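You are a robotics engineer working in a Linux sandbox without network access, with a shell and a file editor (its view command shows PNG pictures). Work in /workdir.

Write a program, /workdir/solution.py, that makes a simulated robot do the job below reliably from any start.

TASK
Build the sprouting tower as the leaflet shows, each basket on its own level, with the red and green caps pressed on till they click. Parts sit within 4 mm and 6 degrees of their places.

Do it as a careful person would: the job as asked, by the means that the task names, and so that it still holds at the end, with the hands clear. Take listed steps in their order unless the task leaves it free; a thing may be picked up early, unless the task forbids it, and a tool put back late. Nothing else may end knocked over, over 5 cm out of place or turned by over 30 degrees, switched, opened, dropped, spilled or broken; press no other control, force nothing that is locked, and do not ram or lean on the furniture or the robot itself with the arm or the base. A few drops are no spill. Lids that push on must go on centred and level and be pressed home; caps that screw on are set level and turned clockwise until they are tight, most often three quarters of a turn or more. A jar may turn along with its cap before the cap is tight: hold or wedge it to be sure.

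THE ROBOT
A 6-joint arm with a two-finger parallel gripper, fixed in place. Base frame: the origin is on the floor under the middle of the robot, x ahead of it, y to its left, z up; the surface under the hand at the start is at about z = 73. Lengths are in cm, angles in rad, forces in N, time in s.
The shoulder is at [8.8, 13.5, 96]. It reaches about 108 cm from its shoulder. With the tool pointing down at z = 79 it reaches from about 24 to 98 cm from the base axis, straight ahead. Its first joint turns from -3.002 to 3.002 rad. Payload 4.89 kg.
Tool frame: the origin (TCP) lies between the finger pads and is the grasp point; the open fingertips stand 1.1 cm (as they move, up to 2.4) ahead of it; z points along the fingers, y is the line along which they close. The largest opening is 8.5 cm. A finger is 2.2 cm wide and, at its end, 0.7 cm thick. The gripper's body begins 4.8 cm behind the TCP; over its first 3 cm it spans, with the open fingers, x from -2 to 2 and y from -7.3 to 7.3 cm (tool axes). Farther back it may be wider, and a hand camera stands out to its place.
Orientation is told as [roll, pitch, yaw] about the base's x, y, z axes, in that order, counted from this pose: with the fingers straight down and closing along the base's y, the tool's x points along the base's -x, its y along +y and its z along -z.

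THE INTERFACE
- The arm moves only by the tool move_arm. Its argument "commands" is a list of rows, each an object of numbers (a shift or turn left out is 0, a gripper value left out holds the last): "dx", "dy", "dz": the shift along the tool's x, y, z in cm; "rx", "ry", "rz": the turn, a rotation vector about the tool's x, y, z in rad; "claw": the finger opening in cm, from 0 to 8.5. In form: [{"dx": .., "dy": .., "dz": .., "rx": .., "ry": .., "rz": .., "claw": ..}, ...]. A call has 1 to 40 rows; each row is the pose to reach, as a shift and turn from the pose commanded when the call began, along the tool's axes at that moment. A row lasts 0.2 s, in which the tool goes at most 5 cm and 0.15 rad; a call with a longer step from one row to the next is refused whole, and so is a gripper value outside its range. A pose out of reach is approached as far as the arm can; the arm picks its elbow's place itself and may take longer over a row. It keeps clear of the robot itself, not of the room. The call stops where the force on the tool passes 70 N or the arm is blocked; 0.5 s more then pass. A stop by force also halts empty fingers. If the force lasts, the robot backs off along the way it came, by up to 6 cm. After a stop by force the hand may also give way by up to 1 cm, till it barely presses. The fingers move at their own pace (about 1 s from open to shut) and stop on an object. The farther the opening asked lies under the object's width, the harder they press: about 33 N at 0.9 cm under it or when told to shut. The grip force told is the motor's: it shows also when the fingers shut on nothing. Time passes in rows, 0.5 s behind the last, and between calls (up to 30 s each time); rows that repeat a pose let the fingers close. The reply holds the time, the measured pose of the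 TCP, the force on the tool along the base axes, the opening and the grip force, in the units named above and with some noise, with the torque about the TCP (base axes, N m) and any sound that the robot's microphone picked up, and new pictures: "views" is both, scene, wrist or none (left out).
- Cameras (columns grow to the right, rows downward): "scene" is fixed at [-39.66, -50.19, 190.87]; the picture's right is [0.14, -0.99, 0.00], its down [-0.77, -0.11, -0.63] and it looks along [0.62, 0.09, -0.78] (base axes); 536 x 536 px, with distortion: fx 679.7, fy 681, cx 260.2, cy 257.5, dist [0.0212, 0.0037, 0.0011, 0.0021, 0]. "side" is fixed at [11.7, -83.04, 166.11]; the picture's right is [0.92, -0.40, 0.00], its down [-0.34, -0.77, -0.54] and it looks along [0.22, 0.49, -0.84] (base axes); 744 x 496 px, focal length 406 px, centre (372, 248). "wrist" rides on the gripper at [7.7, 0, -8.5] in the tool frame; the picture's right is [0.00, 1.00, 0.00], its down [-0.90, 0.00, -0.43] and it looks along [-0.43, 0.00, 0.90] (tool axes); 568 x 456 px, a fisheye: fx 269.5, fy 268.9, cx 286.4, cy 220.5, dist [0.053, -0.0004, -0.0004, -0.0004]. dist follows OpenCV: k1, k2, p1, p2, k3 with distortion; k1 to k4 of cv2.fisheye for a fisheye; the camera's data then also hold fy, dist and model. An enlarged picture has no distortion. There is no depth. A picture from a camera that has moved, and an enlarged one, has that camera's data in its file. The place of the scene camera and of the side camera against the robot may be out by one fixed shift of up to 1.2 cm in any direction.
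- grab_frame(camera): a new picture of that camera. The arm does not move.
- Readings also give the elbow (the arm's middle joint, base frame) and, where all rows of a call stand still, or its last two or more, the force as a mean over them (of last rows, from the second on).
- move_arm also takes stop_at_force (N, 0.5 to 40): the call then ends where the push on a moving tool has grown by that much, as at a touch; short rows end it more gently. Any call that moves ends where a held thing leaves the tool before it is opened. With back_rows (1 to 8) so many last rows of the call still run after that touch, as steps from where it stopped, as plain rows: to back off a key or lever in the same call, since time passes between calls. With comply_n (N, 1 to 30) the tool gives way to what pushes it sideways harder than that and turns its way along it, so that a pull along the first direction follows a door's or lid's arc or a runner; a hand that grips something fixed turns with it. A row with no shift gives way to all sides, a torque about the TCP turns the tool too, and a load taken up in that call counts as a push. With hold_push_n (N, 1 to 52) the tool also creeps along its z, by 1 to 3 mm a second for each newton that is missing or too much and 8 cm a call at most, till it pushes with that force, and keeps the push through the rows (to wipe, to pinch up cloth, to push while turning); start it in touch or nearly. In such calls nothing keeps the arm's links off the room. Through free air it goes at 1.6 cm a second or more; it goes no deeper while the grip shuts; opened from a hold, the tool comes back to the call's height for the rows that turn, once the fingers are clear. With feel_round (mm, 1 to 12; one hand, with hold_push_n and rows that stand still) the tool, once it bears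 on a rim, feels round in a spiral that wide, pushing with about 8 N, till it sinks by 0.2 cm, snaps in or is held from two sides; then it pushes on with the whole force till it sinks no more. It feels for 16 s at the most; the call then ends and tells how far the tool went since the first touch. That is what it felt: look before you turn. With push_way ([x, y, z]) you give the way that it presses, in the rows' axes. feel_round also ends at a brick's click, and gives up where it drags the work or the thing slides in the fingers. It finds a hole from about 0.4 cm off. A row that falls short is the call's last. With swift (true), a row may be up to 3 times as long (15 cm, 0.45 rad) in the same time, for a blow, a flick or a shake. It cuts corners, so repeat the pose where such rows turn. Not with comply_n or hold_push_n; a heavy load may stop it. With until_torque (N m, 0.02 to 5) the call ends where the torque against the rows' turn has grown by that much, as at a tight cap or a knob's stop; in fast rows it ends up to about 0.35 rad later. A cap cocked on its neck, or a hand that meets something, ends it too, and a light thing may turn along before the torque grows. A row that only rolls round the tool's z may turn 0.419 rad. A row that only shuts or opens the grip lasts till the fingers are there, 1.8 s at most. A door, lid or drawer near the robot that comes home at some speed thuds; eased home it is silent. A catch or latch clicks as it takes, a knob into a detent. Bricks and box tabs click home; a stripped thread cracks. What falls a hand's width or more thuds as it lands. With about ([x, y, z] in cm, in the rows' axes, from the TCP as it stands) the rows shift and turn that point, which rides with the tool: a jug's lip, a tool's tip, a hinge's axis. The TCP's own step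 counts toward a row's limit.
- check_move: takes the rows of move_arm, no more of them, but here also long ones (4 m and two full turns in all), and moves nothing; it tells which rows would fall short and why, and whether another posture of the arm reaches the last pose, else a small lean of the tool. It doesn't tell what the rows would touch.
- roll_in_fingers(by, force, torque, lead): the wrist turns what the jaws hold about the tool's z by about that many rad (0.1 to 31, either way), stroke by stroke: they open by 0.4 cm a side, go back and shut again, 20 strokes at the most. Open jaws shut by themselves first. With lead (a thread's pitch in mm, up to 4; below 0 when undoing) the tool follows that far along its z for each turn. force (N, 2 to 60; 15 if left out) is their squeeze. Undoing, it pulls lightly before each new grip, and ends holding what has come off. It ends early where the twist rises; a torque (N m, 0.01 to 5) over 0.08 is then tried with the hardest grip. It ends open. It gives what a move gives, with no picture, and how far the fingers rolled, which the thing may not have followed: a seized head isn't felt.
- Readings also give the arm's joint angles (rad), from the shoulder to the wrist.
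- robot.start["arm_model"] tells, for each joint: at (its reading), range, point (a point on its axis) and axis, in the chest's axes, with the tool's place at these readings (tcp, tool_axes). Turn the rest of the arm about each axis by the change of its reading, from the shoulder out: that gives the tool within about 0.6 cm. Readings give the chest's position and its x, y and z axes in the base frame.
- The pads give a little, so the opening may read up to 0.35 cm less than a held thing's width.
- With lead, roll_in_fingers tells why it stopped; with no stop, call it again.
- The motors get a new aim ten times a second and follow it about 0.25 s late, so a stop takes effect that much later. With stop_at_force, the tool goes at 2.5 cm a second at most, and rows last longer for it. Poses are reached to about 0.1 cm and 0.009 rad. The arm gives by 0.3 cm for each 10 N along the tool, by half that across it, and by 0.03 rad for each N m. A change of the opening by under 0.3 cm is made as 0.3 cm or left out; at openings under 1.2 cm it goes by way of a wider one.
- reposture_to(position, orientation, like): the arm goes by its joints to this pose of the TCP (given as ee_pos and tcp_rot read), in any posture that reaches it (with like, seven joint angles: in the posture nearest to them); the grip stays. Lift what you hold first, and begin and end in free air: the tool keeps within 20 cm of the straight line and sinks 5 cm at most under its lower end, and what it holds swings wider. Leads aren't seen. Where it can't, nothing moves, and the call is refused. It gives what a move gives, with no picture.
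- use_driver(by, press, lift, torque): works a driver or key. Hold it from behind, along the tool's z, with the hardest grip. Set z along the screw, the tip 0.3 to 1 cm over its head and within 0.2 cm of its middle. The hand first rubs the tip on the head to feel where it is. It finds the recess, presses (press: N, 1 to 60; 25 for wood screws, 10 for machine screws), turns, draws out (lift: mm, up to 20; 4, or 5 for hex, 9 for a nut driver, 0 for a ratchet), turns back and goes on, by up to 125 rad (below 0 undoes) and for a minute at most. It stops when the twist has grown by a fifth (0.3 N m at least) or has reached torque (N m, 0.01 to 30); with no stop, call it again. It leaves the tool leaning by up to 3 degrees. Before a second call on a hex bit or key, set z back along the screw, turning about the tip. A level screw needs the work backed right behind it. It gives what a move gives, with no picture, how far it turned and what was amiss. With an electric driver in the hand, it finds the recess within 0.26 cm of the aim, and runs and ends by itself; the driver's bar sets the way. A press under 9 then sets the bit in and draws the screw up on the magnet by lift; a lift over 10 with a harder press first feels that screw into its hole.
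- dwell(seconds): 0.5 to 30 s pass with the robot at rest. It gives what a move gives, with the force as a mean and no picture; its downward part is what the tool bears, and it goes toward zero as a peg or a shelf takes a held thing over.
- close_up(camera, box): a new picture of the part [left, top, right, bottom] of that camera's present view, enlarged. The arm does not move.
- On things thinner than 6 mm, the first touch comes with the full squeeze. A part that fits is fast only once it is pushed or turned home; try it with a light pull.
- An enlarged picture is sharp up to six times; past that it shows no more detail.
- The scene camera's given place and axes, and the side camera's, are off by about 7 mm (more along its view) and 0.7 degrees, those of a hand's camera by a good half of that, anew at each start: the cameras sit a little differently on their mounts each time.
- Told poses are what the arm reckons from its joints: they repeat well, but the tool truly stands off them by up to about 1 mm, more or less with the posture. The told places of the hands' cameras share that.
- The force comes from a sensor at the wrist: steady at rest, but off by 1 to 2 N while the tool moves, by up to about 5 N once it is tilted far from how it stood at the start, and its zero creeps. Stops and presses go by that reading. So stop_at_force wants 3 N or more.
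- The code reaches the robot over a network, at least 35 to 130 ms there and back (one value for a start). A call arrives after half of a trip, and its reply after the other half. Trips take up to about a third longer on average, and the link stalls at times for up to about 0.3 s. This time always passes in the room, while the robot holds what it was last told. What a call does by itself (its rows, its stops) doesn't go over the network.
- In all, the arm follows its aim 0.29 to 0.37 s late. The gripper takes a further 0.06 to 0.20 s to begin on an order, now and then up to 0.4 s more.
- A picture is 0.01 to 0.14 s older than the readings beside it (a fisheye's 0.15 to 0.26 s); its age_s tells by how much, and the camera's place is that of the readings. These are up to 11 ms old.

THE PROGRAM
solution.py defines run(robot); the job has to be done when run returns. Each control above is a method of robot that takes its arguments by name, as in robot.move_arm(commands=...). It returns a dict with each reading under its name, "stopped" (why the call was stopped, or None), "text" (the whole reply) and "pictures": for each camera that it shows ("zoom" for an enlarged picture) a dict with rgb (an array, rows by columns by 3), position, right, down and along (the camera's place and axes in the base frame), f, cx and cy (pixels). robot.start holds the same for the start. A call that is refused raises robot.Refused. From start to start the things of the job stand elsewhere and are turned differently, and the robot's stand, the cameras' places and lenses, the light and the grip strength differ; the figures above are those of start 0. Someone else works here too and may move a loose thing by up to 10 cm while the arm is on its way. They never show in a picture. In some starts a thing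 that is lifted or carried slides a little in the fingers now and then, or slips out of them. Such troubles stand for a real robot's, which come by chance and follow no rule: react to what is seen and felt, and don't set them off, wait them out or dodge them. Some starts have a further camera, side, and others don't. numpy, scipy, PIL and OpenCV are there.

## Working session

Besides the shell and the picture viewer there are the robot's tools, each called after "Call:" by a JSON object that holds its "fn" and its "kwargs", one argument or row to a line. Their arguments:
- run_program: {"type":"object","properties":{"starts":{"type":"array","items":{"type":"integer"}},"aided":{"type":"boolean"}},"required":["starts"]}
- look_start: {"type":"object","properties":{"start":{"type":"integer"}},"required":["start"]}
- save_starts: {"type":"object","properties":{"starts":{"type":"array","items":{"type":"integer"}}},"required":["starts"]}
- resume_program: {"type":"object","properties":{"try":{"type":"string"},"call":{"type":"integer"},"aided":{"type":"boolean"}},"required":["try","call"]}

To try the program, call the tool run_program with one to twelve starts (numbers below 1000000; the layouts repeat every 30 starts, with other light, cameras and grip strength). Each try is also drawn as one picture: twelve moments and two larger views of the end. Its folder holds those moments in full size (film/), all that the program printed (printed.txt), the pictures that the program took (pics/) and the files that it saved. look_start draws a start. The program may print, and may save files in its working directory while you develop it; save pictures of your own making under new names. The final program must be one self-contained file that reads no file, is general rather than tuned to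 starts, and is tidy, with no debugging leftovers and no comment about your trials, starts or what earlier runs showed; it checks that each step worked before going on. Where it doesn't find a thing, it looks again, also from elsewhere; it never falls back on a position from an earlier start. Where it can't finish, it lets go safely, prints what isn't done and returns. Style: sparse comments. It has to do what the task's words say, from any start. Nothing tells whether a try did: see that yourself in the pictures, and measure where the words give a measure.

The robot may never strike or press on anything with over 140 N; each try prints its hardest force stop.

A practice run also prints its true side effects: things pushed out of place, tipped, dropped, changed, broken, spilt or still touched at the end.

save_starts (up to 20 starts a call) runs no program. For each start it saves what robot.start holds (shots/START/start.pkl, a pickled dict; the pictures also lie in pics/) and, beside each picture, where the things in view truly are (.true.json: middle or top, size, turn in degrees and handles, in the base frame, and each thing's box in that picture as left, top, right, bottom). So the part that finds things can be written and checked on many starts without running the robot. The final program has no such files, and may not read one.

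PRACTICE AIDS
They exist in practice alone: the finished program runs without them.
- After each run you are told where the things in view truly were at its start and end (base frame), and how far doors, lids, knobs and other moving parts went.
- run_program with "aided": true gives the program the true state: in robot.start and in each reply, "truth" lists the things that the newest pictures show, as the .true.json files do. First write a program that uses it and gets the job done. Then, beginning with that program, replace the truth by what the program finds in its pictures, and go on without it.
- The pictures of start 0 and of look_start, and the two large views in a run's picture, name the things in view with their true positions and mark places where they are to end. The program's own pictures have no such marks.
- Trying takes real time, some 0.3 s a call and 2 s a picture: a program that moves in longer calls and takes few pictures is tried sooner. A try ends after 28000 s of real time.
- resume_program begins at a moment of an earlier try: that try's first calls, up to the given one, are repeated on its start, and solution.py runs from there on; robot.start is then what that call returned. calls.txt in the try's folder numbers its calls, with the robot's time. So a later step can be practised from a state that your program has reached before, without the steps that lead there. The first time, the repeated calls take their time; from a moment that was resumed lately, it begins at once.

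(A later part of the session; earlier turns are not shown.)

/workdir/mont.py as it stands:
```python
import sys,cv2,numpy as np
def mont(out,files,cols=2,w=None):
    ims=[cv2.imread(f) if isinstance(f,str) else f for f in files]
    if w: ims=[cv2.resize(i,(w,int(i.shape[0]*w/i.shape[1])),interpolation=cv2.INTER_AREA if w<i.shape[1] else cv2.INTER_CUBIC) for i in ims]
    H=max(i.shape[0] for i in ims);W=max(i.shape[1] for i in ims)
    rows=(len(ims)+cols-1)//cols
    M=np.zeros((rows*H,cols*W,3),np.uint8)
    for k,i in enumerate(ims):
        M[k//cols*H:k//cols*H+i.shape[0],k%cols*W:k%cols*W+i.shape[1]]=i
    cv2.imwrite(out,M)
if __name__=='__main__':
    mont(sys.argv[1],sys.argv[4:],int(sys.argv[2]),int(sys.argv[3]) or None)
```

```bash
cd /workdir; cat src/a_geom.py src/b_parts.py src/d_arm.py
```

```text
"""Builds the sprouting tower. Lengths are in cm, angles in rad, forces in N."""
import copy
import functools
import itertools
import re

import cv2
import numpy as np
from scipy.optimize import least_squares
from scipy.spatial.transform import Rotation

UP = np.array([0.0, 0.0, 1.0])
DOWN = np.diag([-1.0, 1.0, -1.0])
LYING = np.pi / 2


# ---------------------------------------------------------------- poses

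def turn(vector):
    return Rotation.from_rotvec(vector).as_matrix()


def turn_of(matrix):
    return Rotation.from_matrix(matrix).as_rotvec()


def unit(v):
    v = np.asarray(v, float)
    return v / np.maximum(np.linalg.norm(v, axis=-1, keepdims=True), 1e-9)


def wrap(angle, period=2 * np.pi):
    return (angle + period / 2) % period - period / 2


def heading(angle):
    return np.array([np.cos(angle), np.sin(angle), 0.0])


def bearing(v):
    return float(np.arctan2(v[1], v[0]))


def apart(a, b):
    return float(np.hypot(a[0] - b[0], a[1] - b[1]))


def swing(a, b):
    """The shortest turn that takes direction a to direction b."""
    axis = np.cross(a, b)
    return turn(unit(axis) * np.arctan2(np.linalg.norm(axis), np.dot(a, b)))


def hand_axes(yaw, tilt=0.0):
    """Tool axes; a tilt above 0 points the fingers along the yaw and lowers the camera."""
    return turn(UP * yaw) @ turn([0, -tilt, 0]) @ DOWN


class Pose:
    def __init__(self, p=(0, 0, 0), R=None):
        self.p = np.array(p, float)
        self.R = np.eye(3) if R is None else R

    def __matmul__(self, other):
        return Pose(self.p + self.R @ other.p, self.R @ other.R)

    def __call__(self, points):
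        return np.asarray(points, float) @ self.R.T + self.p

    def local(self, points):
        return (np.asarray(points, float) - self.p) @ self.R

    def inverse(self):
        return Pose(-self.R.T @ self.p, self.R.T)

    def shifted(self, by):
        return Pose(self.p + by, self.R)

    def raised(self, by):
        return Pose(self.p + UP * by, self.R)

    def nudge(self, twist):
        """Shifts and turns this pose along its own axes."""
        self.p, self.R = self(twist[:3]), self.R @ turn(twist[3:])

    def angle_to(self, other):
        return float(np.linalg.norm(turn_of(self.R.T @ other.R)))

    def near(self, other, distance, angle):
        return np.linalg.norm(self.p - other.p) < distance and self.angle_to(other) < angle

    @property
    def axis(self):
        return self.R[:, 2]

    @property
    def lean(self):
        return float(np.arccos(np.clip(self.R[2, 2], -1, 1)))

    @property
    def yaw(self):
        return bearing(self.R[:, 0])


def upright(x, y, z, yaw=0.0):
    return Pose((x, y, z), turn(UP * yaw))


# ---------------------------------------------------------------- the kit

TABLE = 73.0
TRAY_FLOOR = TABLE + 0.5
TRAY_RIM = TABLE + 0.9
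TRAY_SIZE = np.array([35.2, 32.4])
TALLEST_PART = TABLE + 12
LEAFLET_TOP = TABLE + 26
POST_CIRCLE = 7.1
CORNERS = [POST_CIRCLE * heading(k * 2 * np.pi / 3) for k in range(3)]
BASE_TOP, BASE_WELL = 3.2, 1.4
DISH_FLOOR, DISH_WALL, EAR_TOP, SIPHON_TOP = 0.4, 5.42, 1.0, 1.85
PEG = 2.4


class Kind:
    """A part as turned profiles (x, y, [(radius, height), ...]) over its foot.

    width is what the fingers close on, nip the height of their tips, folds its symmetry (0 if round),
    slack the leans from which it drops on to its foot, and veils hide edges but have none themselves.
    """

    def __init__(self, name, colour, lathes, width=0.0, nip=0.0, folds=0, slack=(0.05, 0.45, 0.65), veils=()):
        self.name, self.colour, self.width, self.nip, self.folds, self.slack = name, colour, width, nip, folds, slack
        self.lathes = [(x, y, np.array(profile, float)) for x, y, profile in lathes]
        self.faces = np.array([(x, y, *a, *b) for x, y, profile in [*lathes, *veils]
                               for a, b in zip(profile, profile[1:])], float)
        self.height = self.faces[:, 5].max()
        self.radius = self.lathes[0][2][:, 0].max()
        self.slender = self.radius < 1.5
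        rings = [(x, y, z0 + (z1 - z0) * s, r0 + (r1 - r0) * s) for x, y, r0, z0, r1, z1 in self.faces
                 for s in np.linspace(0, 1, int(abs(z1 - z0)) + 2) if z1 > z0]
        self.rings = np.unique(np.round(rings, 3), axis=0)
        self.skin = np.array([(x, y, z) + r * heading(a) for x, y, z, r in self.rings
                              for a in np.linspace(0, 2 * np.pi, int(6 + 3 * r), endpoint=False)])
        self.extent = np.linalg.norm(self.skin - UP * self.height / 2, axis=1).max()

    def leans(self, odd):
        """The leans that such a part has when it lands on level ground, or else the odd ones."""
        if not odd:
            return [0, LYING] if self.slender else [0]
        if self.folds:
            return [0.2, 0.45, np.pi]
        return np.arange(1, 11) * np.pi / 11 if self.extent > 2 else [0.8]


def post_kind(name, colour, length):
    top = length + PEG
    profile = [(0, 0), (0.9, 0), (0.9, length), (0.4, length), (0.4, top - 0.13), (0.28, top), (0, top)]
    return Kind(name, colour, [(0, 0, profile)], width=1.8, nip=length - 3.2, slack=(0.03,))


def cap_kind(colour, r):
    profile = [(0, 0), (r, 0), (r, 2.1), (r - 0.31, 2.4), (0, 2.4)]
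    return Kind(colour + " cap", colour, [(0, 0, profile)], width=2 * r, nip=0.9, slack=(0.03, 0.13))


def basket_kind(colour, growth):
    bowl = [(1.16, 0), (4.15, 0), (4.41, 0.2), (4.41, 1.78), (4.14, 1.78), (4.14, 0.5), (1.5, 0.5),
            (1.5, 5.6), (1.16, 5.6), (1.16, 0)]
    sprouts = [(4.1, 0.5), (4.1, growth), (1.5, growth)]
    return Kind(colour + " basket", colour, [(0, 0, bowl)], width=3.0, nip=4.0, veils=[(0, 0, sprouts)])


BASE = Kind("base", "clay", [
    (0, 0, [(0, 0), (8.4, 0), (8.8, 0.55), (8.79, BASE_TOP), (5.43, BASE_TOP), (5.25, 2.98),
            (5.25, BASE_WELL), (0.88, BASE_WELL), (0.88, 3.23), (0.65, 3.5), (0, 3.5)])])
PIN = Kind("pin", "white", [(0, 0, [(0, 0), (0.4, 0), (0.4, 1.38), (0.29, 1.5), (0, 1.5)])])
DISH = Kind("dish", "white", [
    (0, 0, [(0, 0), (5.55, 0), (5.61, 0.05), (5.61, 2.2), (5.38, 2.2), (5.24, 2.06), (5.24, DISH_FLOOR),
            (0.49, DISH_FLOOR), (0.49, 1.71), (0.36, SIPHON_TOP), (0, SIPHON_TOP)]),
    *[(x, y, [(0.47, 0.02), (1.2, 0.02), (1.2, EAR_TOP), (0.47, EAR_TOP), (0.47, 0.02)])
      for x, y, _ in CORNERS]], width=0.38, nip=0.75, folds=3, slack=(0.05, 0.45, 1.25),
    veils=[(0.82 * x, 0.82 * y, [(0, -0.01), (0.75, -0.01), (0.75, 1.01), (0, 1.01)]) for x, y, _ in CORNERS])
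DOME = Kind("dome", "clear", [
    (0, 0, [(0, 0), (5.11, 0), (5.11, 4.9), (4.83, 5.265), (4.545, 5.63), (3.98, 6.36), (0.93, 6.45), (1.2, 7.96), (0.86, 8.4), (0, 8.4)])],
    width=2.4, nip=6.85)
LONG_POST = post_kind("long post", "white", 8.8)
SHORT_POST = post_kind("short post", "grey", 6.6)
RED_CAP = cap_kind("red", 0.9)
GREEN_CAP = cap_kind("green", 1.0)
GREEN_BASKET = basket_kind("green", 3.7)
PURPLE_BASKET = basket_kind("purple", 2.7)
YELLOW_BASKET = basket_kind("yellow", 1.1)
KIT = {GREEN_BASKET: 1, PURPLE_BASKET: 1, YELLOW_BASKET: 1, DISH: 2, DOME: 1,
       RED_CAP: 2, GREEN_CAP: 3, LONG_POST: 3, SHORT_POST: 3}
CAPS, POSTS = (RED_CAP, GREEN_CAP), (LONG_POST, SHORT_POST)


class Part:
    def __init__(self, kind, pose):
        self.kind, self.pose = kind, pose

    @property
    def middle(self):
        return self.pose(UP * self.kind.height / 2)

    @property
    def skin(self):
        return self.pose(self.kind.skin)

    @property
    def lowest(self):
        """The middle of where the part would touch a level floor."""
        rings, down = self.kind.rings, unit(self.pose.axis * self.pose.axis[2] - UP) * (np.sin(self.pose.lean) > 0.02)
        points = self.pose(rings[:, :3]) + rings[:, 3:] * down
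        return points[points[:, 2] < points[:, 2].min() + 0.05].mean(0)

    def copy(self):
        return Part(self.kind, self.pose)

    def columns(self):
        """Upright tubes (x, y, top, outer radius, inner radius) that cover the part."""
        if self.pose.lean < 0.1:
            x, y, r0, z0, r1, z1 = self.kind.faces.T
            return np.column_stack([self.pose(np.column_stack([x, y, np.maximum(z0, z1)])),
                                    np.maximum(r0, r1), np.minimum(r0, r1)])
        radii = self.kind.rings[:, 3]
        tops = self.pose(self.kind.rings[:, :3]) + np.outer(radii * np.sin(self.pose.lean), UP)
        return np.column_stack([tops, radii, 0 * radii])


# ---------------------------------------------------------------- the hand

def fingertip(opening):
    """How far the fingertips stand ahead of the TCP."""
    return float(np.sqrt(5.75 ** 2 - (opening / 2 - 0.57) ** 2) - 3.3)


def finger_boxes(opening):
    """Boxes (low corner, high corner) round the fingers and their links, in the tool frame."""
    tip, y = fingertip(opening), opening / 2
    side = [(1.1, y, y + 0.75, tip - 3.75, tip), (0.8, y + 0.75, y + 1.4, tip - 3.75, tip - 0.9)]
    knuckle, elbow = (y + 0.75, tip - 4.45), (y + 2.55, tip - 5.1)
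    for half, a, b in ((1.35, knuckle, elbow), (1.95, knuckle, (1.3, -7.7)), (1.35, elbow, (5.5 + 0.16 * y, -6.4 - 0.55 * y))):
        side += [(half, u - 0.62, u + 0.62, v - 0.62, v + 0.62) for u, v in np.linspace(a, b, 4)]
    boxes = [((-x, low, back), (x, high, front)) for x, y0, y1, back, front in side
             for low, high in ((y0, y1), (-y1, -y0))]
    return np.array(boxes + [((-3.3, -3.9, -14.0), (3.3, 3.9, -6.2))])


@functools.lru_cache(None)
def hand_balls(opening):
    """Balls (x, y, z, radius) that outline the hand with its camera, in the tool frame."""
    balls = []
    for low, high in finger_boxes(opening)[:-1]:
        if high[2] > 0:
            depths = np.linspace(low[2], high[2], 5)
            balls += [(x, y, z, 0) for x in np.linspace(low[0], high[0], 4) for y in (low[1], high[1]) for z in depths]
        else:
            balls += [(x, *(low + high)[1:] / 2, 0.8) for x in np.linspace(low[0] + 0.5, high[0] - 0.5, 3)]
    balls += [(x, y, -7.8, 1.8) for x in (-2, 2) for y in (-2.5, 0, 2.5)]
    balls += [(0, 0, z, 4.5) for z in (-11, -14, -17, -20)]
    balls += [(8.3, 0, -9.6, 2.5), (6.3, 0, -11.2, 1.8), (4.5, 0, -12.3, 1.8)]
    return np.array(balls)


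# ---------------------------------------------------------------- the arm

SHOULDER = np.array([6.0, 0.0, 96.0])
FULL_STRETCH, WRIST_SIDE, WRIST_LINK, TOOL_LENGTH = 81.7, 13.4, 10.0, 24.2
FIRST_JOINT_END = -1.8
ROW_KEYS = ("dx", "dy", "dz", "rx", "ry", "rz")


class Trouble(Exception):
    """A step went wrong."""


def posture(hand):
    """First joint, reach of the wrist, height of the TCP, and the wrist's pitch, roll and spin."""
    wrist = hand.p - TOOL_LENGTH * hand.axis - SHOULDER
    reach = np.sqrt(max(wrist[0] ** 2 + wrist[1] ** 2 - WRIST_SIDE ** 2, 1))
    first = bearing(wrist) - np.arctan2(WRIST_SIDE, reach)
    angles = Rotation.from_matrix(turn(-UP * first) @ hand.R @ DOWN).as_euler("YXZ")
    return np.array([first, reach, hand.p[2], *angles])


def hand_at(joints):
    plane = turn(UP * joints[0])
    R = plane @ Rotation.from_euler("YXZ", joints[3:]).as_matrix() @ DOWN
    x, y, _ = SHOULDER + plane @ (joints[1], WRIST_SIDE, 0) + TOOL_LENGTH * R[:, 2]
    return Pose((x, y, joints[2]), R)


def wrist_points(hand):
    """The middles of the three wrist joints, from the hand inwards."""
    first, _, _, pitch, _, _ = posture(hand)
    third = hand.p - TOOL_LENGTH * hand.axis
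    second = third - WRIST_LINK * (np.cos(pitch) * heading(first) - np.sin(pitch) * UP)
    return np.array([third, second, second - WRIST_SIDE * heading(first + np.pi / 2)])


def stretch(hand):
    return float(np.linalg.norm(wrist_points(hand)[2] - SHOULDER))


def body_balls(hand, opening):
    """Balls round the hand, the wrist and the end of the forearm, in the base frame."""
    balls = hand_balls(round(opening, 1))
    third, second, first = wrist_points(hand)
    forearm = unit(SHOULDER + UP * np.sqrt(max(FULL_STRETCH ** 2 - stretch(hand) ** 2, 0)) - first)
    links = [third - 2 * hand.axis, second, (second + third) / 2, (first + second) / 2, first,
             *[first + forearm * d for d in (7, 14, 21)]]
    return np.vstack([np.column_stack([hand(balls[:, :3]), balls[:, 3]]), np.column_stack([links, np.full(8, 6.2)])])


def between(a, b, share):
    return Pose(a.p + (b.p - a.p) * share, a.R @ turn(turn_of(a.R.T @ b.R) * share))


def spaced(path, step, ease=True):
    """Poses along the path, one for each row and at most a step apart."""
    legs = [max(np.linalg.norm(b.p - a.p) / step, a.angle_to(b) / 0.11, 1e-6)
            for a, b in zip(path, path[1:])]
    ends = np.r_[0, np.cumsum(legs)]
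    speeds = np.ones(int(np.ceil(ends[-1])))
    if ease and ends[-1] > 1:
        speeds = np.r_[0.35, 0.7, speeds[1:], 0.6, 0.25]
    marks = np.interp(np.cumsum(speeds) / speeds.sum() * ends[-1], ends, np.arange(len(path)))
    return [between(path[k], path[k + 1], mark - k) for mark in marks for k in [min(int(mark), len(path) - 2)]]


class Arm:
    """Keeps track of the commanded pose, which rows are counted from."""

    def __init__(self, robot):
        self.robot, self.mount, self.clicked = robot, Pose(), False
        self.note(robot.start)
        self.hand, self.adrift = self.measured, False
        self.first_view = self.view(robot.start["pictures"]["wrist"])
        self.eye = self.measured.inverse() @ self.first_view.told

    def note(self, reply):
        self.reply, self.width = reply, reply["width"]
        self.clicked |= bool(re.search(r"heard:.*(snap|click)", reply["text"]))
        self.measured = Pose(reply["ee_pos"], Rotation.from_euler("xyz", reply["tcp_rot"]).as_matrix() @ DOWN)

    def rows(self, poses):
        rows, vector = [], np.zeros(3)
        for step in (self.hand.inverse() @ pose for pose in poses):
            short = turn_of(step.R)
            vector = min(short, short - 2 * np.pi * unit(short), key=lambda v: np.linalg.norm(v - vector))
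            rows.append(dict(zip(ROW_KEYS, map(float, [*step.p, *vector]))))
        return rows

    def reaches(self, goal):
        """Whether the arm can come straight down to the goal."""
        a, b = posture(self.hand), posture(goal.raised(12))
        path = [hand_at(a + (b - a) * share).raised(4) for share in (0.25, 0.5, 0.75)]
        text = self.robot.check_move(commands=self.rows(path + [goal.raised(z) for z in (12, 6, 0)]))["text"]
        return not re.search(r"fall short: row (\d, )*[456]", text)

    def follow(self, poses, **options):
        """Runs through the poses; returns why it stopped early, or None."""
        while poses:
            swung = [self.hand.angle_to(pose) > 2.2 for pose in poses[:40]]
            count = swung.index(True) if any(swung) else 40
            self.note(self.robot.move_arm(commands=self.rows(poses[:count]), views="none", **options))
            self.hand, poses = poses[:count][-1], poses[count:]
            if self.reply["stopped"] or "out of reach" in self.reply["text"] or np.linalg.norm(self.measured.p - self.hand.p) > 2:
                self.hand, self.adrift = self.measured, True
                return self.reply["stopped"] or "it fell short"
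        return None

    def glide(self, *path, step=4.0):
        """Moves through free air and lets the hand settle."""
        reason = self.follow(spaced([self.hand, *path], step) + [path[-1]] * 2)
        if reason:
            raise Trouble(f"the arm stopped on its way: {reason}")
        astray = self.adrift or np.linalg.norm(self.measured.p - self.hand.p) > 0.15
        self.hand, self.adrift = between(self.hand, self.measured, 1.0 if astray else 0.4), False

    def feel(self, goal, force, slow):
        """Goes to the goal, its last stretch slowly; tells whether a touch ended the move."""
        brake = between(goal, self.hand, slow / max(np.linalg.norm(goal.p - self.hand.p), slow))
        poses = spaced([self.hand, brake], 0.5, ease=False) + spaced([brake, goal], 0.15, ease=False)
        return bool(self.follow(poses, stop_at_force=force))

    def push(self, force, **options):
        """Pushes down from where the hand is with that force."""
        self.follow([self.hand] * 8, hold_push_n=force, push_way=(-UP @ self.hand.R).tolist(), **options)
        self.hand, self.adrift = self.measured, True

    def grip(self, opening):
        self.note(self.robot.move_arm(commands=[{"claw": float(np.clip(opening, 0, 8.5))}] * 2, views="none"))

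    def view(self, picture):
        return View(picture, self.mount, self.measured, self.width)

    def look(self):
        return self.view(self.robot.grab_frame(camera="wrist")["pictures"]["wrist"])

    def zoom(self, points):
        """A picture that takes in the points, enlarged where that is of use."""
        lens = copy.copy(self.first_view)
        lens.told = self.measured @ self.eye
        pixels = np.clip(lens.pixels(points), 20, lens.size - 20)
        side = int(max(np.ptp(pixels, axis=0).max() * 1.05 + 30, min(9 * lens.scale(points.mean(0)), 200)))
        if side > 280:
            return self.look()
        left, top = np.clip((pixels.min(0) + pixels.max(0) - side) // 2, 0, lens.size - side)
        box = [int(left), int(top), int(left + side), int(top + side)]
        return self.view(self.robot.close_up(camera="wrist", box=box)["pictures"]["zoom"])
```

```bash
cd /workdir; cat src/e_ground.py src/z_dev.py
```

```text
# ---------------------------------------------------------------- the table

def patch(centre, reach, step):
    """A square grid of points on the table round the centre."""
    line = np.arange(-reach, reach + step / 2, step)
    return np.stack(np.broadcast_arrays(centre[0] + line, centre[1] + line[:, None], TABLE), -1)


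class Ground:
    """The trays, the bare table and whatever else stands on it, such as the leaflet."""
    STEP, REACH = 0.3, 69.0

    def __init__(self, views, base):
        self.cells = patch(base.pose.p, self.REACH, self.STEP)
        wood = blue = np.zeros(self.cells.shape[:2], np.float32)
        for view in views:
            pixels = view.pixels(self.cells + 0.6 * UP)
            seen = view.sees(self.cells, pixels)
            wood, blue = (np.maximum(layer, view.read(view.colour(name), pixels) * seen)
                          for layer, name in ((wood, "wood"), (blue, "blue")))
        self.trays = self.find_trays(np.float32(blue - 1.5 * wood + 0.2))
        top = (wood > 0.5) | (self.inset(self.cells) > -1) | (np.linalg.norm(self.cells - base.pose.p, axis=-1) < 13)
        top = cv2.morphologyEx(cv2.medianBlur(np.uint8(top), 9), cv2.MORPH_OPEN, disc(8))
        labels = cv2.connectedComponents(cv2.morphologyEx(top, cv2.MORPH_CLOSE, disc(8)))[1]
        self.top = labels == labels[len(labels) // 2, len(labels) // 2]
        self.columns = np.vstack([self.rims(), self.walls()])

    def find_trays(self, evidence):
        half, hits = len(evidence) // 2, []
        box = tuple(int(n) | 1 for n in TRAY_SIZE / self.STEP)
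        for degrees in np.arange(0, 180, 0.75):
            warp = cv2.getRotationMatrix2D((half, half), degrees, 1)
            cover = cv2.blur(cv2.warpAffine(evidence, warp, evidence.shape), box, borderType=cv2.BORDER_CONSTANT)
            for _ in range(2):
                _, score, _, peak = cv2.minMaxLoc(cover)
                cv2.circle(cover, peak, min(box), -9, -1)
                centre = upright(*self.cells[half, half], np.radians(degrees))
                hits.append((score, centre @ Pose(self.STEP * np.array([peak[0] - half, peak[1] - half, 0]))))
        trays = []
        for score, tray in sorted(hits, key=lambda hit: -hit[0]):
            if score > 0.5 and all(apart(tray.p, other.p) > TRAY_SIZE.min() for other in trays):
                trays.append(tray)
        return trays

    def inset(self, points):
        """How far the points lie inside a tray's outline."""
        depths = [(TRAY_SIZE / 2 - np.abs(tray.local(points)[..., :2])).min(-1) for tray in self.trays]
        return np.max(depths + [np.full(np.shape(points)[:-1], -99.0)], axis=0)

    def height(self, points):
        return np.where(self.inset(points) > 0, TRAY_FLOOR, TABLE)

    def cell(self, points):
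        """Rows and columns of the cells under the points."""
        index = np.clip(np.rint((points - self.cells[0, 0]) / self.STEP).astype(int), 0, len(self.cells) - 1)
        return index[..., 1], index[..., 0]

    def on_table(self, points):
        return self.top[self.cell(points)]

    def relief(self, parts):
        """A function that tells the height of the ground, or of the parts on it, under points."""
        tops, columns = np.float32(self.height(self.cells)), np.vstack([self.rims()] + [part.columns() for part in parts])
        for column in columns[columns[:, 2].argsort()]:
            (v, u), (outer, inner) = self.cell(column[:3]), column[3:] / self.STEP
            cv2.circle(tops, (int(u), int(v)), round((outer + inner) / 2), column[2], max(int(outer - inner), 1))
        return lambda points: tops[self.cell(points)]

    def spots(self, centre, reach, step=0.5):
        """Points on the table and the trays within that reach of the centre."""
        points = patch(centre, reach, step).reshape(-1, 3)
        points[:, 2] = self.height(points)
        return points[self.on_table(points) & (np.hypot(*(points - centre).T[:2]) <= reach)]

    def rims(self):
        cells = self.cells.reshape(-1, 3)
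        cells = cells[np.abs(self.inset(cells) - 0.4) < self.STEP / 2]
        return np.column_stack([cells[:, :2], np.tile([TRAY_RIM, 0.4, 0], (len(cells), 1))])

    def walls(self):
        """Whatever is not table and lies behind some table counts as an obstacle as tall as the leaflet."""
        depth = cv2.distanceTransform(np.uint8(~self.top), cv2.DIST_L2, 5)[::6, ::6] * self.STEP
        cells, depth = (layer[(depth > 0.6) & (depth < 8)] for layer in (self.cells[::6, ::6], depth))
        inwards = unit((SHOULDER - cells) * (1, 1, 0))
        behind = np.mean([self.on_table(cells + d * inwards) for d in range(9, 40, 3)], axis=0) > 0.5
        tops = np.minimum(TABLE + 3 + 4 * depth, LEAFLET_TOP)
        return np.column_stack([cells[:, :2], tops, np.tile([1.1, 0], (len(cells), 1))])[behind]


def specks(points):
    """The points as balls of no size."""
    return np.pad(points, ((0, 0), (0, 1)))


def gaps(balls, columns):
    """How far each ball's middle lies beside and above each column that is near."""
    low, high = balls[:, :2].min(0) - 12 - columns[:, 3:4], balls[:, :2].max(0) + 12 + columns[:, 3:4]
    x, y, top, outer, inner = columns[((columns[:, :2] > low) & (columns[:, :2] < high)).all(1)].T
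    far = np.hypot(balls[:, :1] - x, balls[:, 1:2] - y)
    return np.maximum(far - outer, inner - far), balls[:, 2:3] - top


def clearance(balls, columns):
    beside, above = gaps(balls, columns)
    distance = np.where((beside > 0) & (above > 0), np.hypot(beside, above), np.maximum(beside, above))
    return float((distance - balls[:, 3:]).min(initial=9.0))


def headroom(balls, columns, aside, over):
    """How far the balls must rise to be so much over every column that they pass so near."""
    beside, above = gaps(balls, columns)
    return float(np.where(beside - balls[:, 3:] < aside, balls[:, 3:] + over - above, 0).max(initial=0.0))




# ================================================================ development only
import pickle, time, os, traceback
np.set_printoptions(precision=2, suppress=True, linewidth=200)
DEV = dict(n=0, b=None, views=[], k=0, t=time.time())
def log(*a):
    with open('log.txt', 'a') as f: print(f"[{DEV['n']}]", *a, file=f)
def shout(*a): log(*a); print(f"[{DEV['n']}]", *a)
class Spy:
    def __init__(s, robot): s.r = robot; s.start = robot.start; s.Refused = robot.Refused
    def __getattr__(s, name):
        f = getattr(s.r, name)
        def call(**kw):
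            r = f(**kw); DEV['n'] += 1
            if r.get('truth'): DEV['truth'] = r['truth']
            if name == 'check_move':
                if 'every row' not in r['text']: log('check', r['text'][:130])
            elif name not in ('grab_frame', 'close_up'):
                extra = [l for l in r['text'].split('\n') if l.split(':')[0] not in ('joints allow a turn about the tool\'s z of','time','ee_pos','tcp_rot','force','wrist_torque','width','finger_force','joint angles','elbow','chest position','chest axes','mean force','truth')]
                rows = kw.get('commands', [{}])
                if extra or r['stopped'] or len(kw) > 2 or 'claw' in rows[0]:
                    log(name[:4], {k: v for k, v in kw.items() if k not in ('commands', 'views')} or rows[0].get('claw', ''), 't', r['time'], np.array(r['ee_pos']), 'F', r['force'], 'w', r['width'], r['finger_force'], ' | '.join(extra).replace('the force on the tool changed by as much as was asked; the commanded pose now lies on the row\'s line, as far along as the tool got', 'touch')[:260])
            return r
        return call
_view = Arm.view
def view(s, pic):
    v = _view(s, pic); v.call = DEV['n']; v.drawn = []; v.rgb = pic['rgb']; flush(); DEV['views'].append(v)
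    with open('views.pkl', 'ab') as f: pickle.dump((v.call, s.measured.p, s.measured.R, s.width, s.mount.p, s.mount.R), f)
    return v
Arm.view = view
def flush():
    for v in DEV['views']:
        if v.drawn:
            im = (255 * (v.rgb[..., ::-1] / 255.) ** .75).astype(np.uint8).copy()
            for px, o in v.drawn:
                for (a, b), oo in zip(px, o): cv2.circle(im, (int(round(a)), int(round(b))), 1, (0, 0, 255) if oo else (255, 128, 0), -1)
            cv2.putText(im, str(v.call), (4, 18), 0, .6, (0, 255, 255), 2); cv2.imwrite(f'o{v.call:04d}.jpg', im)
    DEV['views'].clear()
_locate = locate
def locate(group, views, spread, axes=np.eye(3), others=(), tries=2, give=None):
    import sys
    who = sys._getframe(1).f_code.co_name; who = sys._getframe(2).f_code.co_name if who == 'settle' else who; p0 = group[0].pose
    sc = _locate(group, views, spread, axes, others, tries, give)
    if who not in ('hunt', 'refresh', 'calibrate'):
        log(' fit', who, group[0].kind.name, len(group), f'{sc:.2f}', group[0].pose.p, 'd', (group[0].pose.p - p0.p) @ axes, (turn_of(group[0].pose.R @ p0.R.T) @ axes * 57.3).round(1), 'view', views[-1].call)
        for v in views[-1:]:
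            for p in group:
                pts, n, o = visible_edges(p, v, [*group, *others], 9.); px = v.pixels(pts); k = v.sees(pts, px); v.drawn.append((px[k], o[k]))
    elif who == 'refresh' and sc < .5: log(' refresh', group[0].kind.name, f'{sc:.2f}', p0.p)
    return sc
def trace(cls, name, after=None):
    f = getattr(cls, name)
    def g(s, *a, **k):
        try: r = f(s, *a, **k)
        except Trouble as e:
            if not hasattr(e, 'seen'): e.seen = 1; 'dev drop' in str(e) or shout('TROUBLE in', name, str(e)[:90])
            raise
        if after: after(s, r, *a)
        return r
    setattr(cls, name, g)
def dump(s):
    P = lambda L: [(p.kind.name, p.pose.p, p.pose.R) for p in L]
    return dict(pins=P(s.pins), loose=P(s.loose), tower=P(s.tower), lost=[k.name for k in s.lost], mount=(s.arm.mount.p, s.arm.mount.R), trays=[(t.p, t.R) for t in s.ground.trays], top=np.packbits(s.ground.top), cols=s.ground.columns, c=s.ground.cells[230, 230], eye=(s.arm.eye.p, s.arm.eye.R))
def restore(s, d):
    K = {k.name: k for k in [*KIT, BASE, PIN]}; P = lambda L: [Part(K[n], Pose(p, R)) for n, p, R in L]
    s.loose, s.tower, s.lost = P(d['loose']), P(d['tower']), [K[n] for n in d['lost']]
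    s.pins = P(d.get('pins', [])); s.lost_at = d.get('lost_at')
    s.arm.mount.p, s.arm.mount.R = d['mount']; g = s.ground = Ground.__new__(Ground); s.arm.eye = Pose(*d['eye'])
    g.cells = patch(d['c'], g.REACH, g.STEP); n = len(g.cells); g.top = np.unpackbits(d['top'])[:n * n].reshape(n, n) > 0
    g.trays = [Pose(*t) for t in d['trays']]; s.scenery = g.columns = d['cols']
def save(s, *a):
    DEV['done'] = len(s.tower) - 4
    pickle.dump(dump(s), open(f"state{DEV['n']:04d}.pkl", 'wb')); log('=== state saved; tower', len(s.tower) - 4, s.tower[-1].kind.name, 'real', round(time.time() - DEV['t']), 'sim', s.arm.reply['time'])
def surveyed(s, *a):
    if s.lost: shout('not found', [k.name for k in s.lost])
    for p in s.loose: log('  ', p.kind.name, p.middle, round(bearing(p.pose.axis), 2) if p.pose.lean > 1 else '')
    log('mount', s.arm.mount.p, turn_of(s.arm.mount.R) * 100, 'base', s.tower[0].pose.p, round(s.tower[0].pose.yaw, 3), 'lost', [k.name for k in s.lost]); save(s)
trace(Builder, 'survey', surveyed); trace(Builder, 'step', save)
trace(Builder, 'pick', lambda s, g, *a: log('picked', a[0].kind.name, 'posture', posture(s.arm.hand), 'stretch', round(stretch(s.arm.hand))))
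for _n in ('place', 'turn_up', 'travel', 'inspect', 'fetch', 'put_down', 'line_up', 'press'): trace(Builder, _n)
trace(Builder, 'find_tower', lambda s, r: shout('found tower', s.tower[0].pose.p, round(s.tower[0].pose.yaw, 3)))
trace(Builder, 'lose', lambda s, r, p: shout('lost', p.kind.name, p.middle))
trace(Builder, 'line_up', lambda s, r, *a: log('seat', r.p, 'hand z', round((r @ s.held.pose.inverse()).p[2], 2)))
_take = Bench.take_in
def take_in(s, hits, least, believed):
    n = len(s.loose); log(' hits', [(p.kind.name[:7], round(float(sc), 2), p.middle.round(1).tolist(), round(p.pose.lean, 1)) for sc, p in hits[:4]]); _take(s, hits, least, believed)
    if least == .5 and s.loose[n:]: shout('took in', [(p.kind.name, p.middle.round(1).tolist(), round(p.pose.lean, 1)) for p in s.loose[n:]])
Bench.take_in = take_in
_refresh = Bench.refresh
def refresh(s):
    old = [p.middle for p in s.loose]; _refresh(s)
    for p, m in zip(s.loose, old):
        if apart(p.middle, m) > 0.01: shout('moved', p.kind.name, m, p.middle)
Bench.refresh = refresh
NAMES = {'dish': 'sprouting dish', 'green basket': 'wheatgrass basket', 'purple basket': 'red cabbage basket', 'yellow basket': 'wheat grain basket', 'dome': 'clear dome', 'red cap': 'siphon cap', 'green cap': 'post cap'}
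def true_of(kind, near):
    L = [t for t in DEV.get('truth', []) if t['name'] == NAMES.get(kind.name, kind.name)]
    return min(L, key=lambda t: np.linalg.norm(t['centre'] - near)) if L else None
_hold = Handler.check_hold
def check_hold(s, view):
    a = s.in_hand(); r = _hold(s, view); b = s.in_hand(); t = true_of(a.kind, a.middle)
    if t and np.linalg.norm(t['centre'] - a.middle) < 4:
        c = np.array(t['centre']) - (1.4 * heading(np.radians(t['yaw'] + 90)) if a.kind is DISH else 0)
        log(' TRUE hold', a.kind.name, 'slid', (c - a.middle) @ view.hand.R, 'left', (c - b.middle) @ view.hand.R, 'tilt', t['tilt'], 'est', round(np.degrees(b.pose.lean)))
    return r
Handler.check_hold = check_hold
_two = Bench.two_views
def two_views(s, c):
    r = _two(s, c)
    for k in set(s.lost): log(' TRUE lost', k.name, [(t['centre'], t['tilt']) for t in DEV.get('truth', []) if t['name'] == NAMES.get(k.name, k.name)])
    return r
Bench.two_views = two_views
DROPS = 0
_glide = Arm.glide
def glide(s, *path, step=4.0):
    import sys
    b = sys._getframe(1).f_locals.get('self'); rng = DEV.setdefault('rng', np.random.default_rng(int(s.first_view.image.sum()) % 9973))
    if DROPS and sys._getframe(1).f_code.co_name == 'travel' and b.held and DEV.get('dropped') != len(b.tower) and rng.random() < DROPS * (1 if b.held.kind.slender else 2.5):
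        poses = spaced([s.hand, *path], step); k = rng.integers(1, len(poses) + 1); poses = (poses + poses[-1:] * 3)[:k + 2]
        if len(poses) > 30: s.follow(poses[:-20]); poses = poses[-20:]
        rows = s.rows(poses); w = b.held_width; DEV['dropped'] = len(b.tower)
        for r in rows[-3:]: r['claw'] = w + 1.2
        s.note(s.robot.move_arm(commands=rows, views='none')); s.hand = s.measured; s.adrift = True
        s.follow([s.hand] * 3); s.grip(w - .9); shout('DEV DROP', b.held.kind.name, f'{k}', b.in_hand().middle)
        raise Trouble('dev drop')
    return _glide(s, *path, step=step)
Arm.glide = glide
FLIP = 0
_study = Bench.study
def study(s, part, views):
    r = _study(s, part, views)
    if FLIP and part.kind in CAPS and not DEV.get('stood'):
        if part.pose.lean < .5: DEV['stood'] = 1
        elif part.pose.lean > 2.7: DEV['stood'] = 1
        else: part.pose = part.pose @ Pose(UP * part.kind.height, DOWN)
    return r
Bench.study = study
RESUME = None
_run = run
def run(robot):
    spy = Spy(robot)
    if RESUME:
        src = pickle.loads(RESUME[0]); DEV['n'] = RESUME[1]
        spy.start = dict(robot.start, pictures=robot.grab_frame(camera='wrist')['pictures']); DEV['n'] += 1
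        Builder.survey = lambda s: restore(s, src)
        _steps = leaflet_steps(); globals()['leaflet_steps'] = lambda: _steps[len(src['tower']) - 4:RESUME[2]]
    try: _run(spy)
    except Exception: print(traceback.format_exc()[-500:]); log(traceback.format_exc())
    flush(); print('real', round(time.time() - DEV['t']), 'steps done', DEV.get('done'))
```

```bash
cd /workdir; ls runs | tail -8; ls runs/022_start34 | head -5; grep -n "" runs/022_start34/log.txt | sed -n '/\[222\]/,/\[262\]/p' | cut -c1-230 | head -60; python mont.py /tmp/m.png 3 520 runs/022_start34/o0232.jpg runs/022_start34/o0233.jpg runs/022_start34/o0234.jpg runs/022_start34/o0239.jpg runs/022_start34/o0222.jpg 2>&1 | tail -1; ls runs/022_start34/o02[234]*
```

```text
018_start17
019_start14
020_start14
021_start14
022_start18
022_start19
022_start34
022_start36
calls.txt
film
film.png
log.txt
o0023.jpg
160:[222]  fit sits short post 1 0.87 [ 68.33 -25.47  85.94] d [ 0.04  0.06 -0.06] [ 0.8 -0.1 -0. ] view 222
161:[222] === state saved; tower 8 short post real 392 sim 418.1
162:[224] move 3.4000000000000004 t 420.2 [ 68.31 -25.16  99.22] F [0.5, 1.1, -0.2] w 3.44 0.0 
163:[227]  fit study short post 1 0.86 [101.51 -13.86  73.49] d [-0.    0.09 -0.01] [ 0. -0. -0.] view 227
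164:[229] move {'stop_at_force': 5} t 431.5 [101.06 -13.88  79.28] F [0.2, 0.7, 0.9] w 3.44 0.1 
165:[230] move 0.9 t 433.2 [101.07 -13.88  79.31] F [0.6, 0.2, 1.9] w 1.8 29.8 
166:[231] picked short post posture [-0.31 86.89 82.25 -0.33  0.1   0.29] stretch 78
167:[234]  fit check_hold short post 1 0.78 [ 56.04 -24.45  90.28] d [-0.02 -0.02 -0.11] [-0.3 -0.1 -0. ] view 234
168:[234]  fit line_up pin 8 0.85 [ 68.41 -25.6   76.2 ] d [ 0.13 -0.07  0.  ] [-0.   0.  -0.2] view 234
169:[234] seat [ 56.18 -24.36  86.  ] hand z 91.7
170:[236] move {'stop_at_force': 5} t 447.6 [ 55.78 -24.3   91.81] F [0.1, 0.2, 1.8] w 1.8 28.7 stopped in row 19: touch
171:[237] move 2.8 t 448.9 [ 55.78 -24.31  91.81] F [0.0, 0.4, 1.5] w 2.84 0.1 
172:[239]  fit sits short post 1 0.21 [ 56.13 -24.39  86.01] d [-0.05 -0.03  0.01] [-0.2  0.6  0. ] view 239
173:[239] lost short post [ 56.18 -24.36  90.5 ]
174:[239] TROUBLE in place the short post did not stay on its seat
175:[242]  fit sits short post 1 0.40 [ 56.13 -24.4   86.34] d [-0.05 -0.04  0.34] [-1.1 -0.4 -0. ] view 242
176:[245] move  t 461.8 [ 61.23 -17.83  95.63] F [0.8, -0.3, -0.7] w 2.84 0.0 heard: thud, thud
177:[246]  TRUE lost short post []
178:[246]  hits [('short p', 0.48, [60.1, -22.7, 88.3], 1.6), ('short p', 0.45, [57.8, -31.8, 88.1], 1.6), ('short p', 0.38, [69.9, -21.0, 86.6], 1.6), ('short p', 0.31, [63.1, -23.8, 92.6], 1.6)]
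179:[246]  hits [('short p', 0.56, [64.0, -26.0, 92.1], 2.8), ('short p', 0.55, [65.1, -24.4, 88.8], 0.9), ('short p', 0.48, [70.7, -21.7, 84.6], 1.1), ('short p', 0.41, [57.9, -31.3, 88.3], 1.6)]
180:[248]  fit study short post 1 0.27 [ 62.71 -26.87  96.29] d [ 0.01 -0.03  0.  ] [0. 0. 0.] view 248
181:[248]  fit study short post 1 0.36 [ 63.19 -26.48  96.41] d [0.61 0.09 0.12] [-0.3  5.6 -0. ] view 248
182:[250]  fit study short post 1 0.31 [ 68.58 -25.25  85.88] d [ 0.12  1.4  -0.01] [  0.   -0.  -10.3] view 250
183:[250]  fit study short post 1 0.30 [ 68.52 -25.26  85.74] d [ 0.06  0.01 -0.14] [-0.  -1.1 -0.2] view 250
184:[254]  TRUE lost short post []
185:[254]  hits [('short p', 0.52, [85.1, -14.5, 80.3], 0.0), ('short p', 0.5, [85.1, -21.4, 76.6], 1.6), ('short p', 0.41, [86.6, -21.0, 76.5], 1.6), ('short p', 0.38, [84.8, -18.9, 76.5], 1.6)]
186:[256]  fit study short post 1 0.29 [ 86.44 -14.16  75.82] d [-0.81  1.11  0.  ] [-0. -0.  0.] view 256
187:[256]  fit study short post 1 0.31 [ 86.55 -14.12  75.95] d [ 0.11 -0.03  0.13] [0.9 0.8 0. ] view 256
188:[258]  fit study short post 1 0.21 [ 88.97 -23.24  76.62] d [ 0.23  0.15 -0.01] [ 0.  -0.   5.6] view 258
189:[258]  fit study short post 1 0.25 [ 88.92 -23.29  76.42] d [ 0.03  0.06 -0.2 ] [ 0.   3.8 -0.4] view 258
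190:[258]  hits [('short p', 0.76, [114.2, -18.7, 76.8], 0.9), ('short p', 0.69, [81.3, -18.4, 78.6], 0.6), ('short p', 0.67, [108.9, -23.7, 76.5], 0.8), ('short p', 0.66, [91.6, -22.3, 78.6], 0.5)]
191:[260]  fit study short post 1 0.46 [118.39 -18.28  73.87] d [-0.69 -0.88  0.01] [-0.   0.   5.7] view 260
192:[260]  fit study short post 1 0.50 [118.35 -18.27  74.  ] d [ 0.04 -0.02  0.13] [-0.  -1.7 -5.5] view 260
193:[262]  fit study short post 1 0.28 [ 81.29 -21.11  74.89] d [-0.13 -0.1  -0.  ] [ 0.  -0.  -0.5] view 262
AttributeError: 'NoneType' object has no attribute 'shape'
runs/022_start34/o0222.jpg
runs/022_start34/o0227.jpg
runs/022_start34/o0234.jpg
runs/022_start34/o0239.jpg
runs/022_start34/o0242.jpg
runs/022_start34/o0248.jpg
```

```bash
cd /workdir; python mont.py /tmp/m.png 2 640 runs/022_start34/o0222.jpg runs/022_start34/o0234.jpg runs/022_start34/o0239.jpg runs/022_start34/o0242.jpg; grep -n "" runs/022_start34/calls.txt | sed -n '215,242p' | cut -c1-200
```

```text
215:215 402.7 s check_move
216:216 407.2 s move_arm
217:217 407.3 s grab_frame
218:218 410.0 s move_arm
219:219 414.3 s move_arm
220:220 415.6 s move_arm
221:221 418.1 s move_arm
222:222 418.2 s close_up
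223:223 418.6 s check_move
224:224 420.2 s move_arm
225:225 425.1 s move_arm
226:226 425.2 s grab_frame
227:227 425.4 s close_up
228:228 427.0 s move_arm
229:229 431.5 s move_arm
230:230 433.2 s move_arm
231:231 434.5 s move_arm
232:232 434.6 s check_move
233:233 440.4 s move_arm
234:234 440.5 s close_up
235:235 443.3 s move_arm
236:236 447.6 s move_arm
237:237 448.9 s move_arm
238:238 451.4 s move_arm
239:239 451.5 s close_up
240:240 453.5 s move_arm
241:241 456.2 s move_arm
242:242 456.3 s close_up
```

View /tmp/m.png

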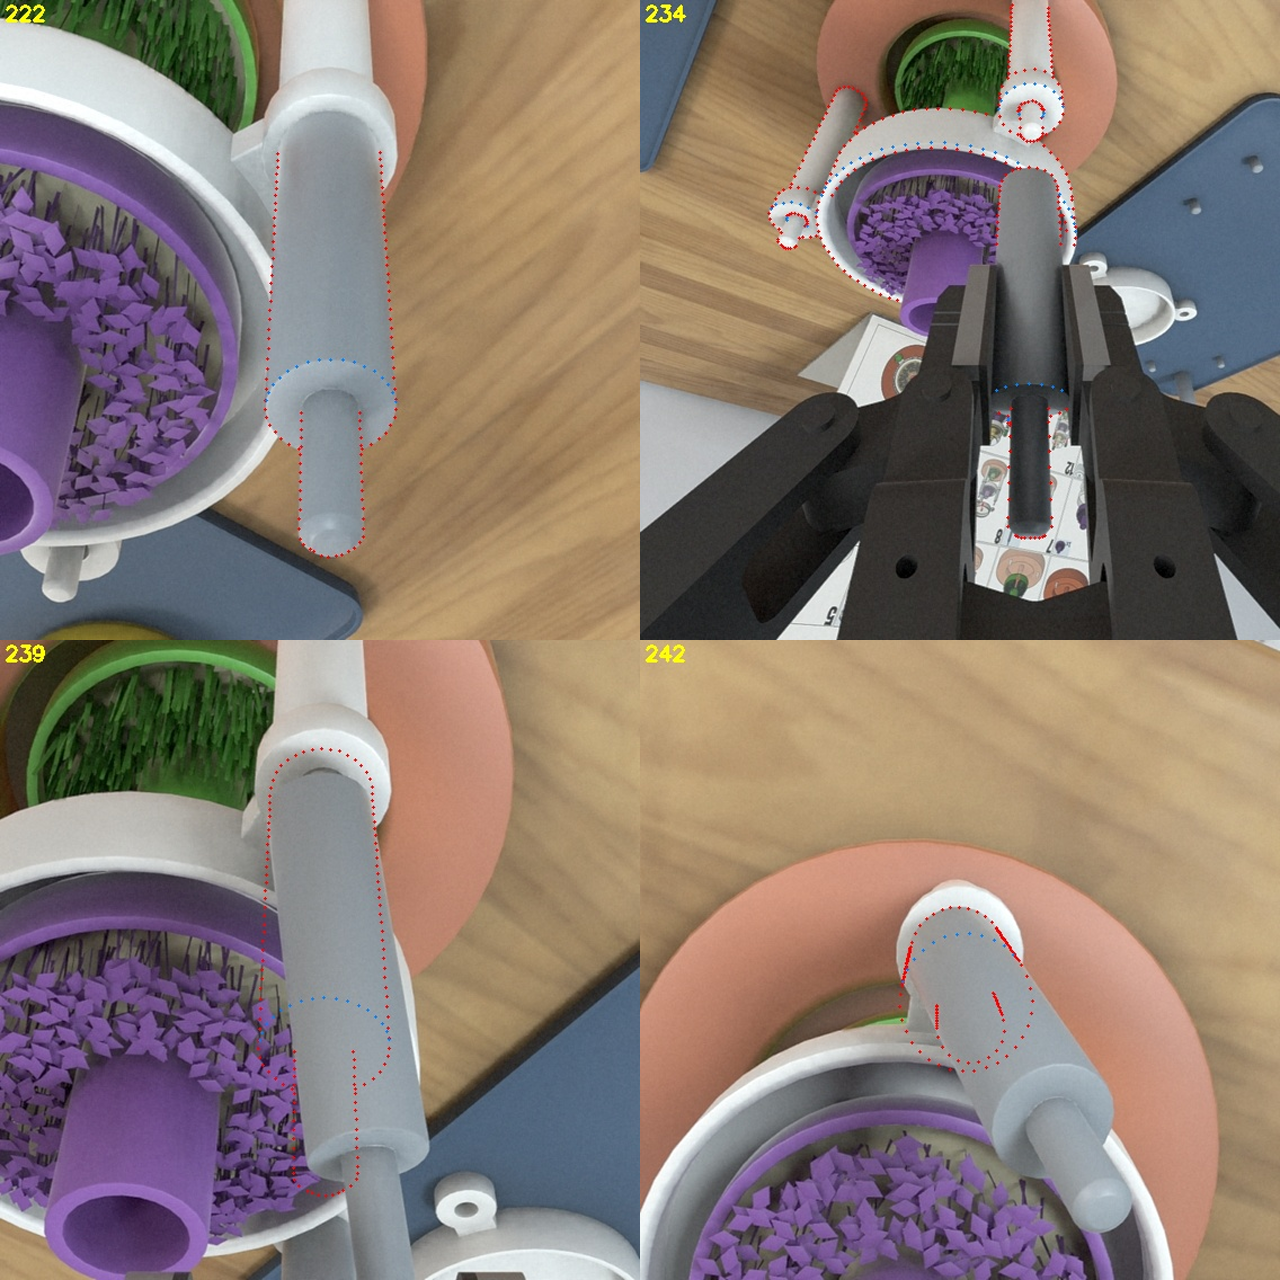

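```bash
cd /workdir; cat > solution.py <<'EOF'
import numpy as np
from scipy.spatial.transform import Rotation
def show(tag, r):
    print(tag, r.get('ee_pos'), r.get('force'), r.get('wrist_torque'), r.get('width'), [(t['name'][:5], t['centre'], t['tilt']) for t in r.get('truth', []) if ('post' in t['name'] or 'dish' in t['name']) and 'cap' not in t['name'] and t['centre'][0] < 75])
def run(robot):
    R = Rotation.from_euler('xyz', robot.start['tcp_rot']).as_matrix() @ np.diag([-1., 1, -1])
    up = np.array([0, 0, 1.]) @ R
    show('held', robot.move_arm(commands=[{}], views='wrist'))
    show('open', robot.move_arm(commands=[{'claw': 2.8}] * 2, views='wrist'))
    for k in range(5):
        show('up', robot.move_arm(commands=[dict(zip(('dx', 'dy', 'dz'), map(float, up * 1.4)))], views='wrist'))
EOF
```

```text
(no output)
```

Call:
{"fn": "resume_program", "kwargs": {
  "try": "runs/022_start34",
  "call": 236,
  "aided": true
}}

```text
start 34: the program ran to its end; ended at 455 s after 7 calls; force stops 0; side effects: none; picture: runs/023_start34/film.png
truly, at the start (base frame, cm): sprouting tower base middle [61.8, -28.5, 75.3], turned 54.0 degrees; wheatgrass basket middle [44.4, -69.2, 76.3], turned 120.0 degrees; long post middle [70.5, -9.2, 79.1], turned -132.0 degrees; long post middle [74.5, -12.9, 79.1], turned -132.0 degrees; long post middle [74.2, -5.1, 79.1], turned -132.0 degrees; sprouting dish middle [86.9, 0.2, 74.6], turned -132.0 degrees; red cabbage basket middle [46.6, -39.6, 76.3], turned 118.0 degrees; short post middle [105.2, -9.8, 78.0], turned -132.0 degrees; short post middle [101.1, -6.1, 78.0], turned -132.0 degrees; short post middle [101.5, -13.8, 78.0], turned -132.0 degrees; sprouting dish middle [89.2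, -19.5, 74.6], turned -132.0 degrees; wheat grain basket middle [55.8, -58.6, 76.3], turned -6.0 degrees; clear dome middle [32.3, -50.6, 77.7], turned -145.0 degrees; siphon cap middle [54.5, -44.9, 74.4], turned -144.0 degrees; siphon cap middle [47.4, -51.9, 74.4], turned 56.0 degrees; post cap middle [44.9, -56.3, 74.5], turned -114.0 degrees
truly, at the end (base frame, cm): sprouting tower base middle [61.8, -28.5, 75.3], turned 54.0 degrees; wheatgrass basket middle [61.9, -28.4, 77.2], turned 122.0 degrees; long post middle [68.3, -25.5, 81.8], turned 177.0 degrees; long post middle [61.2, -35.5, 81.8], turned -108.0 degrees; long post middle [56.1, -24.4, 81.8], turned -138.0 degrees; sprouting dish middle [61.8, -29.8, 86.1], turned 175.0 degrees; red cabbage basket middle [61.9, -28.4, 88.2], turned 127.0 degrees; short post middle [105.2, -9.8, 78.0], turned -132.0 degrees; short post middle [68.3, -25.5, 90.5], turned 162.0 degrees; short post middle [56.2, -24.3, 90.5], turned -138.0 degrees; sprouting dish middle [89.2, -19.5, 74.6], turned -132.0 degrees; wheat grain basket middle [55.8, -58.6, 76.3], turned -6.0 degrees; clear dome middle [32.3, -50.6, 77.7], turned -145.0 degrees; siphon cap middle [61.9, -28.5, 86.6], turned 157.0 degrees; siphon cap middle [47.4, -51.9, 74.4], turned 56.0 degrees; post cap middle [44.9, -56.3, 74.5], turned -114.0 degrees
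held [55.77, -24.31, 91.8] [-0.1, 0.4, 1.6] [-0.04, 0.07, 0.01] 1.8 [('long ', [68.3, -25.5, 81.8], 0), ('long ', [61.2, -35.5, 81.8], 0), ('long ', [56.1, -24.4, 81.8], 0), ('sprou', [61.8, -29.8, 86.1], 0), ('short', [68.3, -25.5, 90.5], 0), ('short', [56.2, -24.3, 90.5], 0)]
open [55.77, -24.31, 91.8] [0.2, 0.3, 1.5] [-0.03, 0.11, 0.0] 2.84 [('long ', [68.3, -25.5, 81.8], 0), ('long ', [61.2, -35.5, 81.8], 0), ('long ', [56.1, -24.4, 81.8], 0), ('sprou', [61.8, -29.8, 86.1], 0), ('short', [68.3, -25.5, 90.5], 0), ('short', [56.2, -24.3, 90.5], 0)]
up [55.78, -24.29, 93.18] [0.7, -0.2, 0.2] [0.02, 0.13, 0.0] 2.84 [('long ', [68.3, -25.5, 81.8], 0), ('long ', [61.2, -35.5, 81.8], 0), ('long ', [56.1, -24.4, 81.8], 0), ('sprou', [61.8, -29.8, 86.1], 0), ('short', [68.3, -25.5, 90.5], 0), ('short', [56.2, -24.3, 90.5], 0)]
up [55.77, -24.31, 94.57] [0.2, 0.3, 0.0] [-0.05, 0.05, -0.01] 2.84 [('long ', [68.3, -25.5, 81.8], 0), ('long ', [61.2, -35.5, 81.8], 0), ('long ', [56.1, -24.4, 81.8], 0), ('sprou', [61.8, -29.8, 86.1], 0), ('short', [68.3, -25.5, 90.5], 0), ('short', [56.2, -24.3, 90.5], 0)]
up [55.78, -24.33, 95.98] [0.6, 0.1, 1.0] [-0.01, 0.14, 0.0] 2.84 [('long ', [68.3, -25.5, 81.8], 0), ('long ', [61.2, -35.5, 81.8], 0), ('long ', [56.1, -24.4, 81.8], 0), ('sprou', [61.8, -29.8, 86.1], 0), ('short', [68.3, -25.5, 90.5], 0), ('short', [56.2, -24.3, 90.5], 0)]
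up [55.77, -24.33, 97.4] [0.1, 0.2, 0.4] [-0.03, 0.05, -0.03] 2.84 [('long ', [68.3, -25.5, 81.8], 0), ('long ', [61.2, -35.5, 81.8], 0), ('long ', [56.1, -24.4, 81.8], 0), ('sprou', [61.8, -29.8, 86.1], 0), ('short', [68.3, -25.5, 90.5], 0), ('short', [56.2, -24.3, 90.5], 0)]
up [55.76, -24.31, 98.76] [0.3, -0.1, 1.4] [0.01, 0.13, 0.0] 2.84 [('long ', [68.3, -25.5, 81.8], 0), ('long ', [61.2, -35.5, 81.8], 0), ('long ', [56.1, -24.4, 81.8], 0), ('sprou', [61.8, -29.8, 86.1], 0), ('short', [68.3, -25.5, 90.5], 0), ('short', [56.2, -24.3, 90.5], 0)]
```

```bash
cd /workdir; cat > solution.py <<'EOF'
import numpy as np
from scipy.spatial.transform import Rotation
def show(tag, r):
    print(tag, r.get('time'), r.get('ee_pos'), r.get('tcp_rot'), r.get('width'), [(t['name'][:5], t['centre'], t['tilt']) for t in r.get('truth', []) if ('post' in t['name'] or 'dish' in t['name']) and 'cap' not in t['name'] and t['centre'][0] < 75])
def run(robot):
    print(robot.start['text'][:900].split('truth')[0])
    show('held', robot.move_arm(commands=[{}], views='wrist'))
EOF
```

```text
(no output)
```

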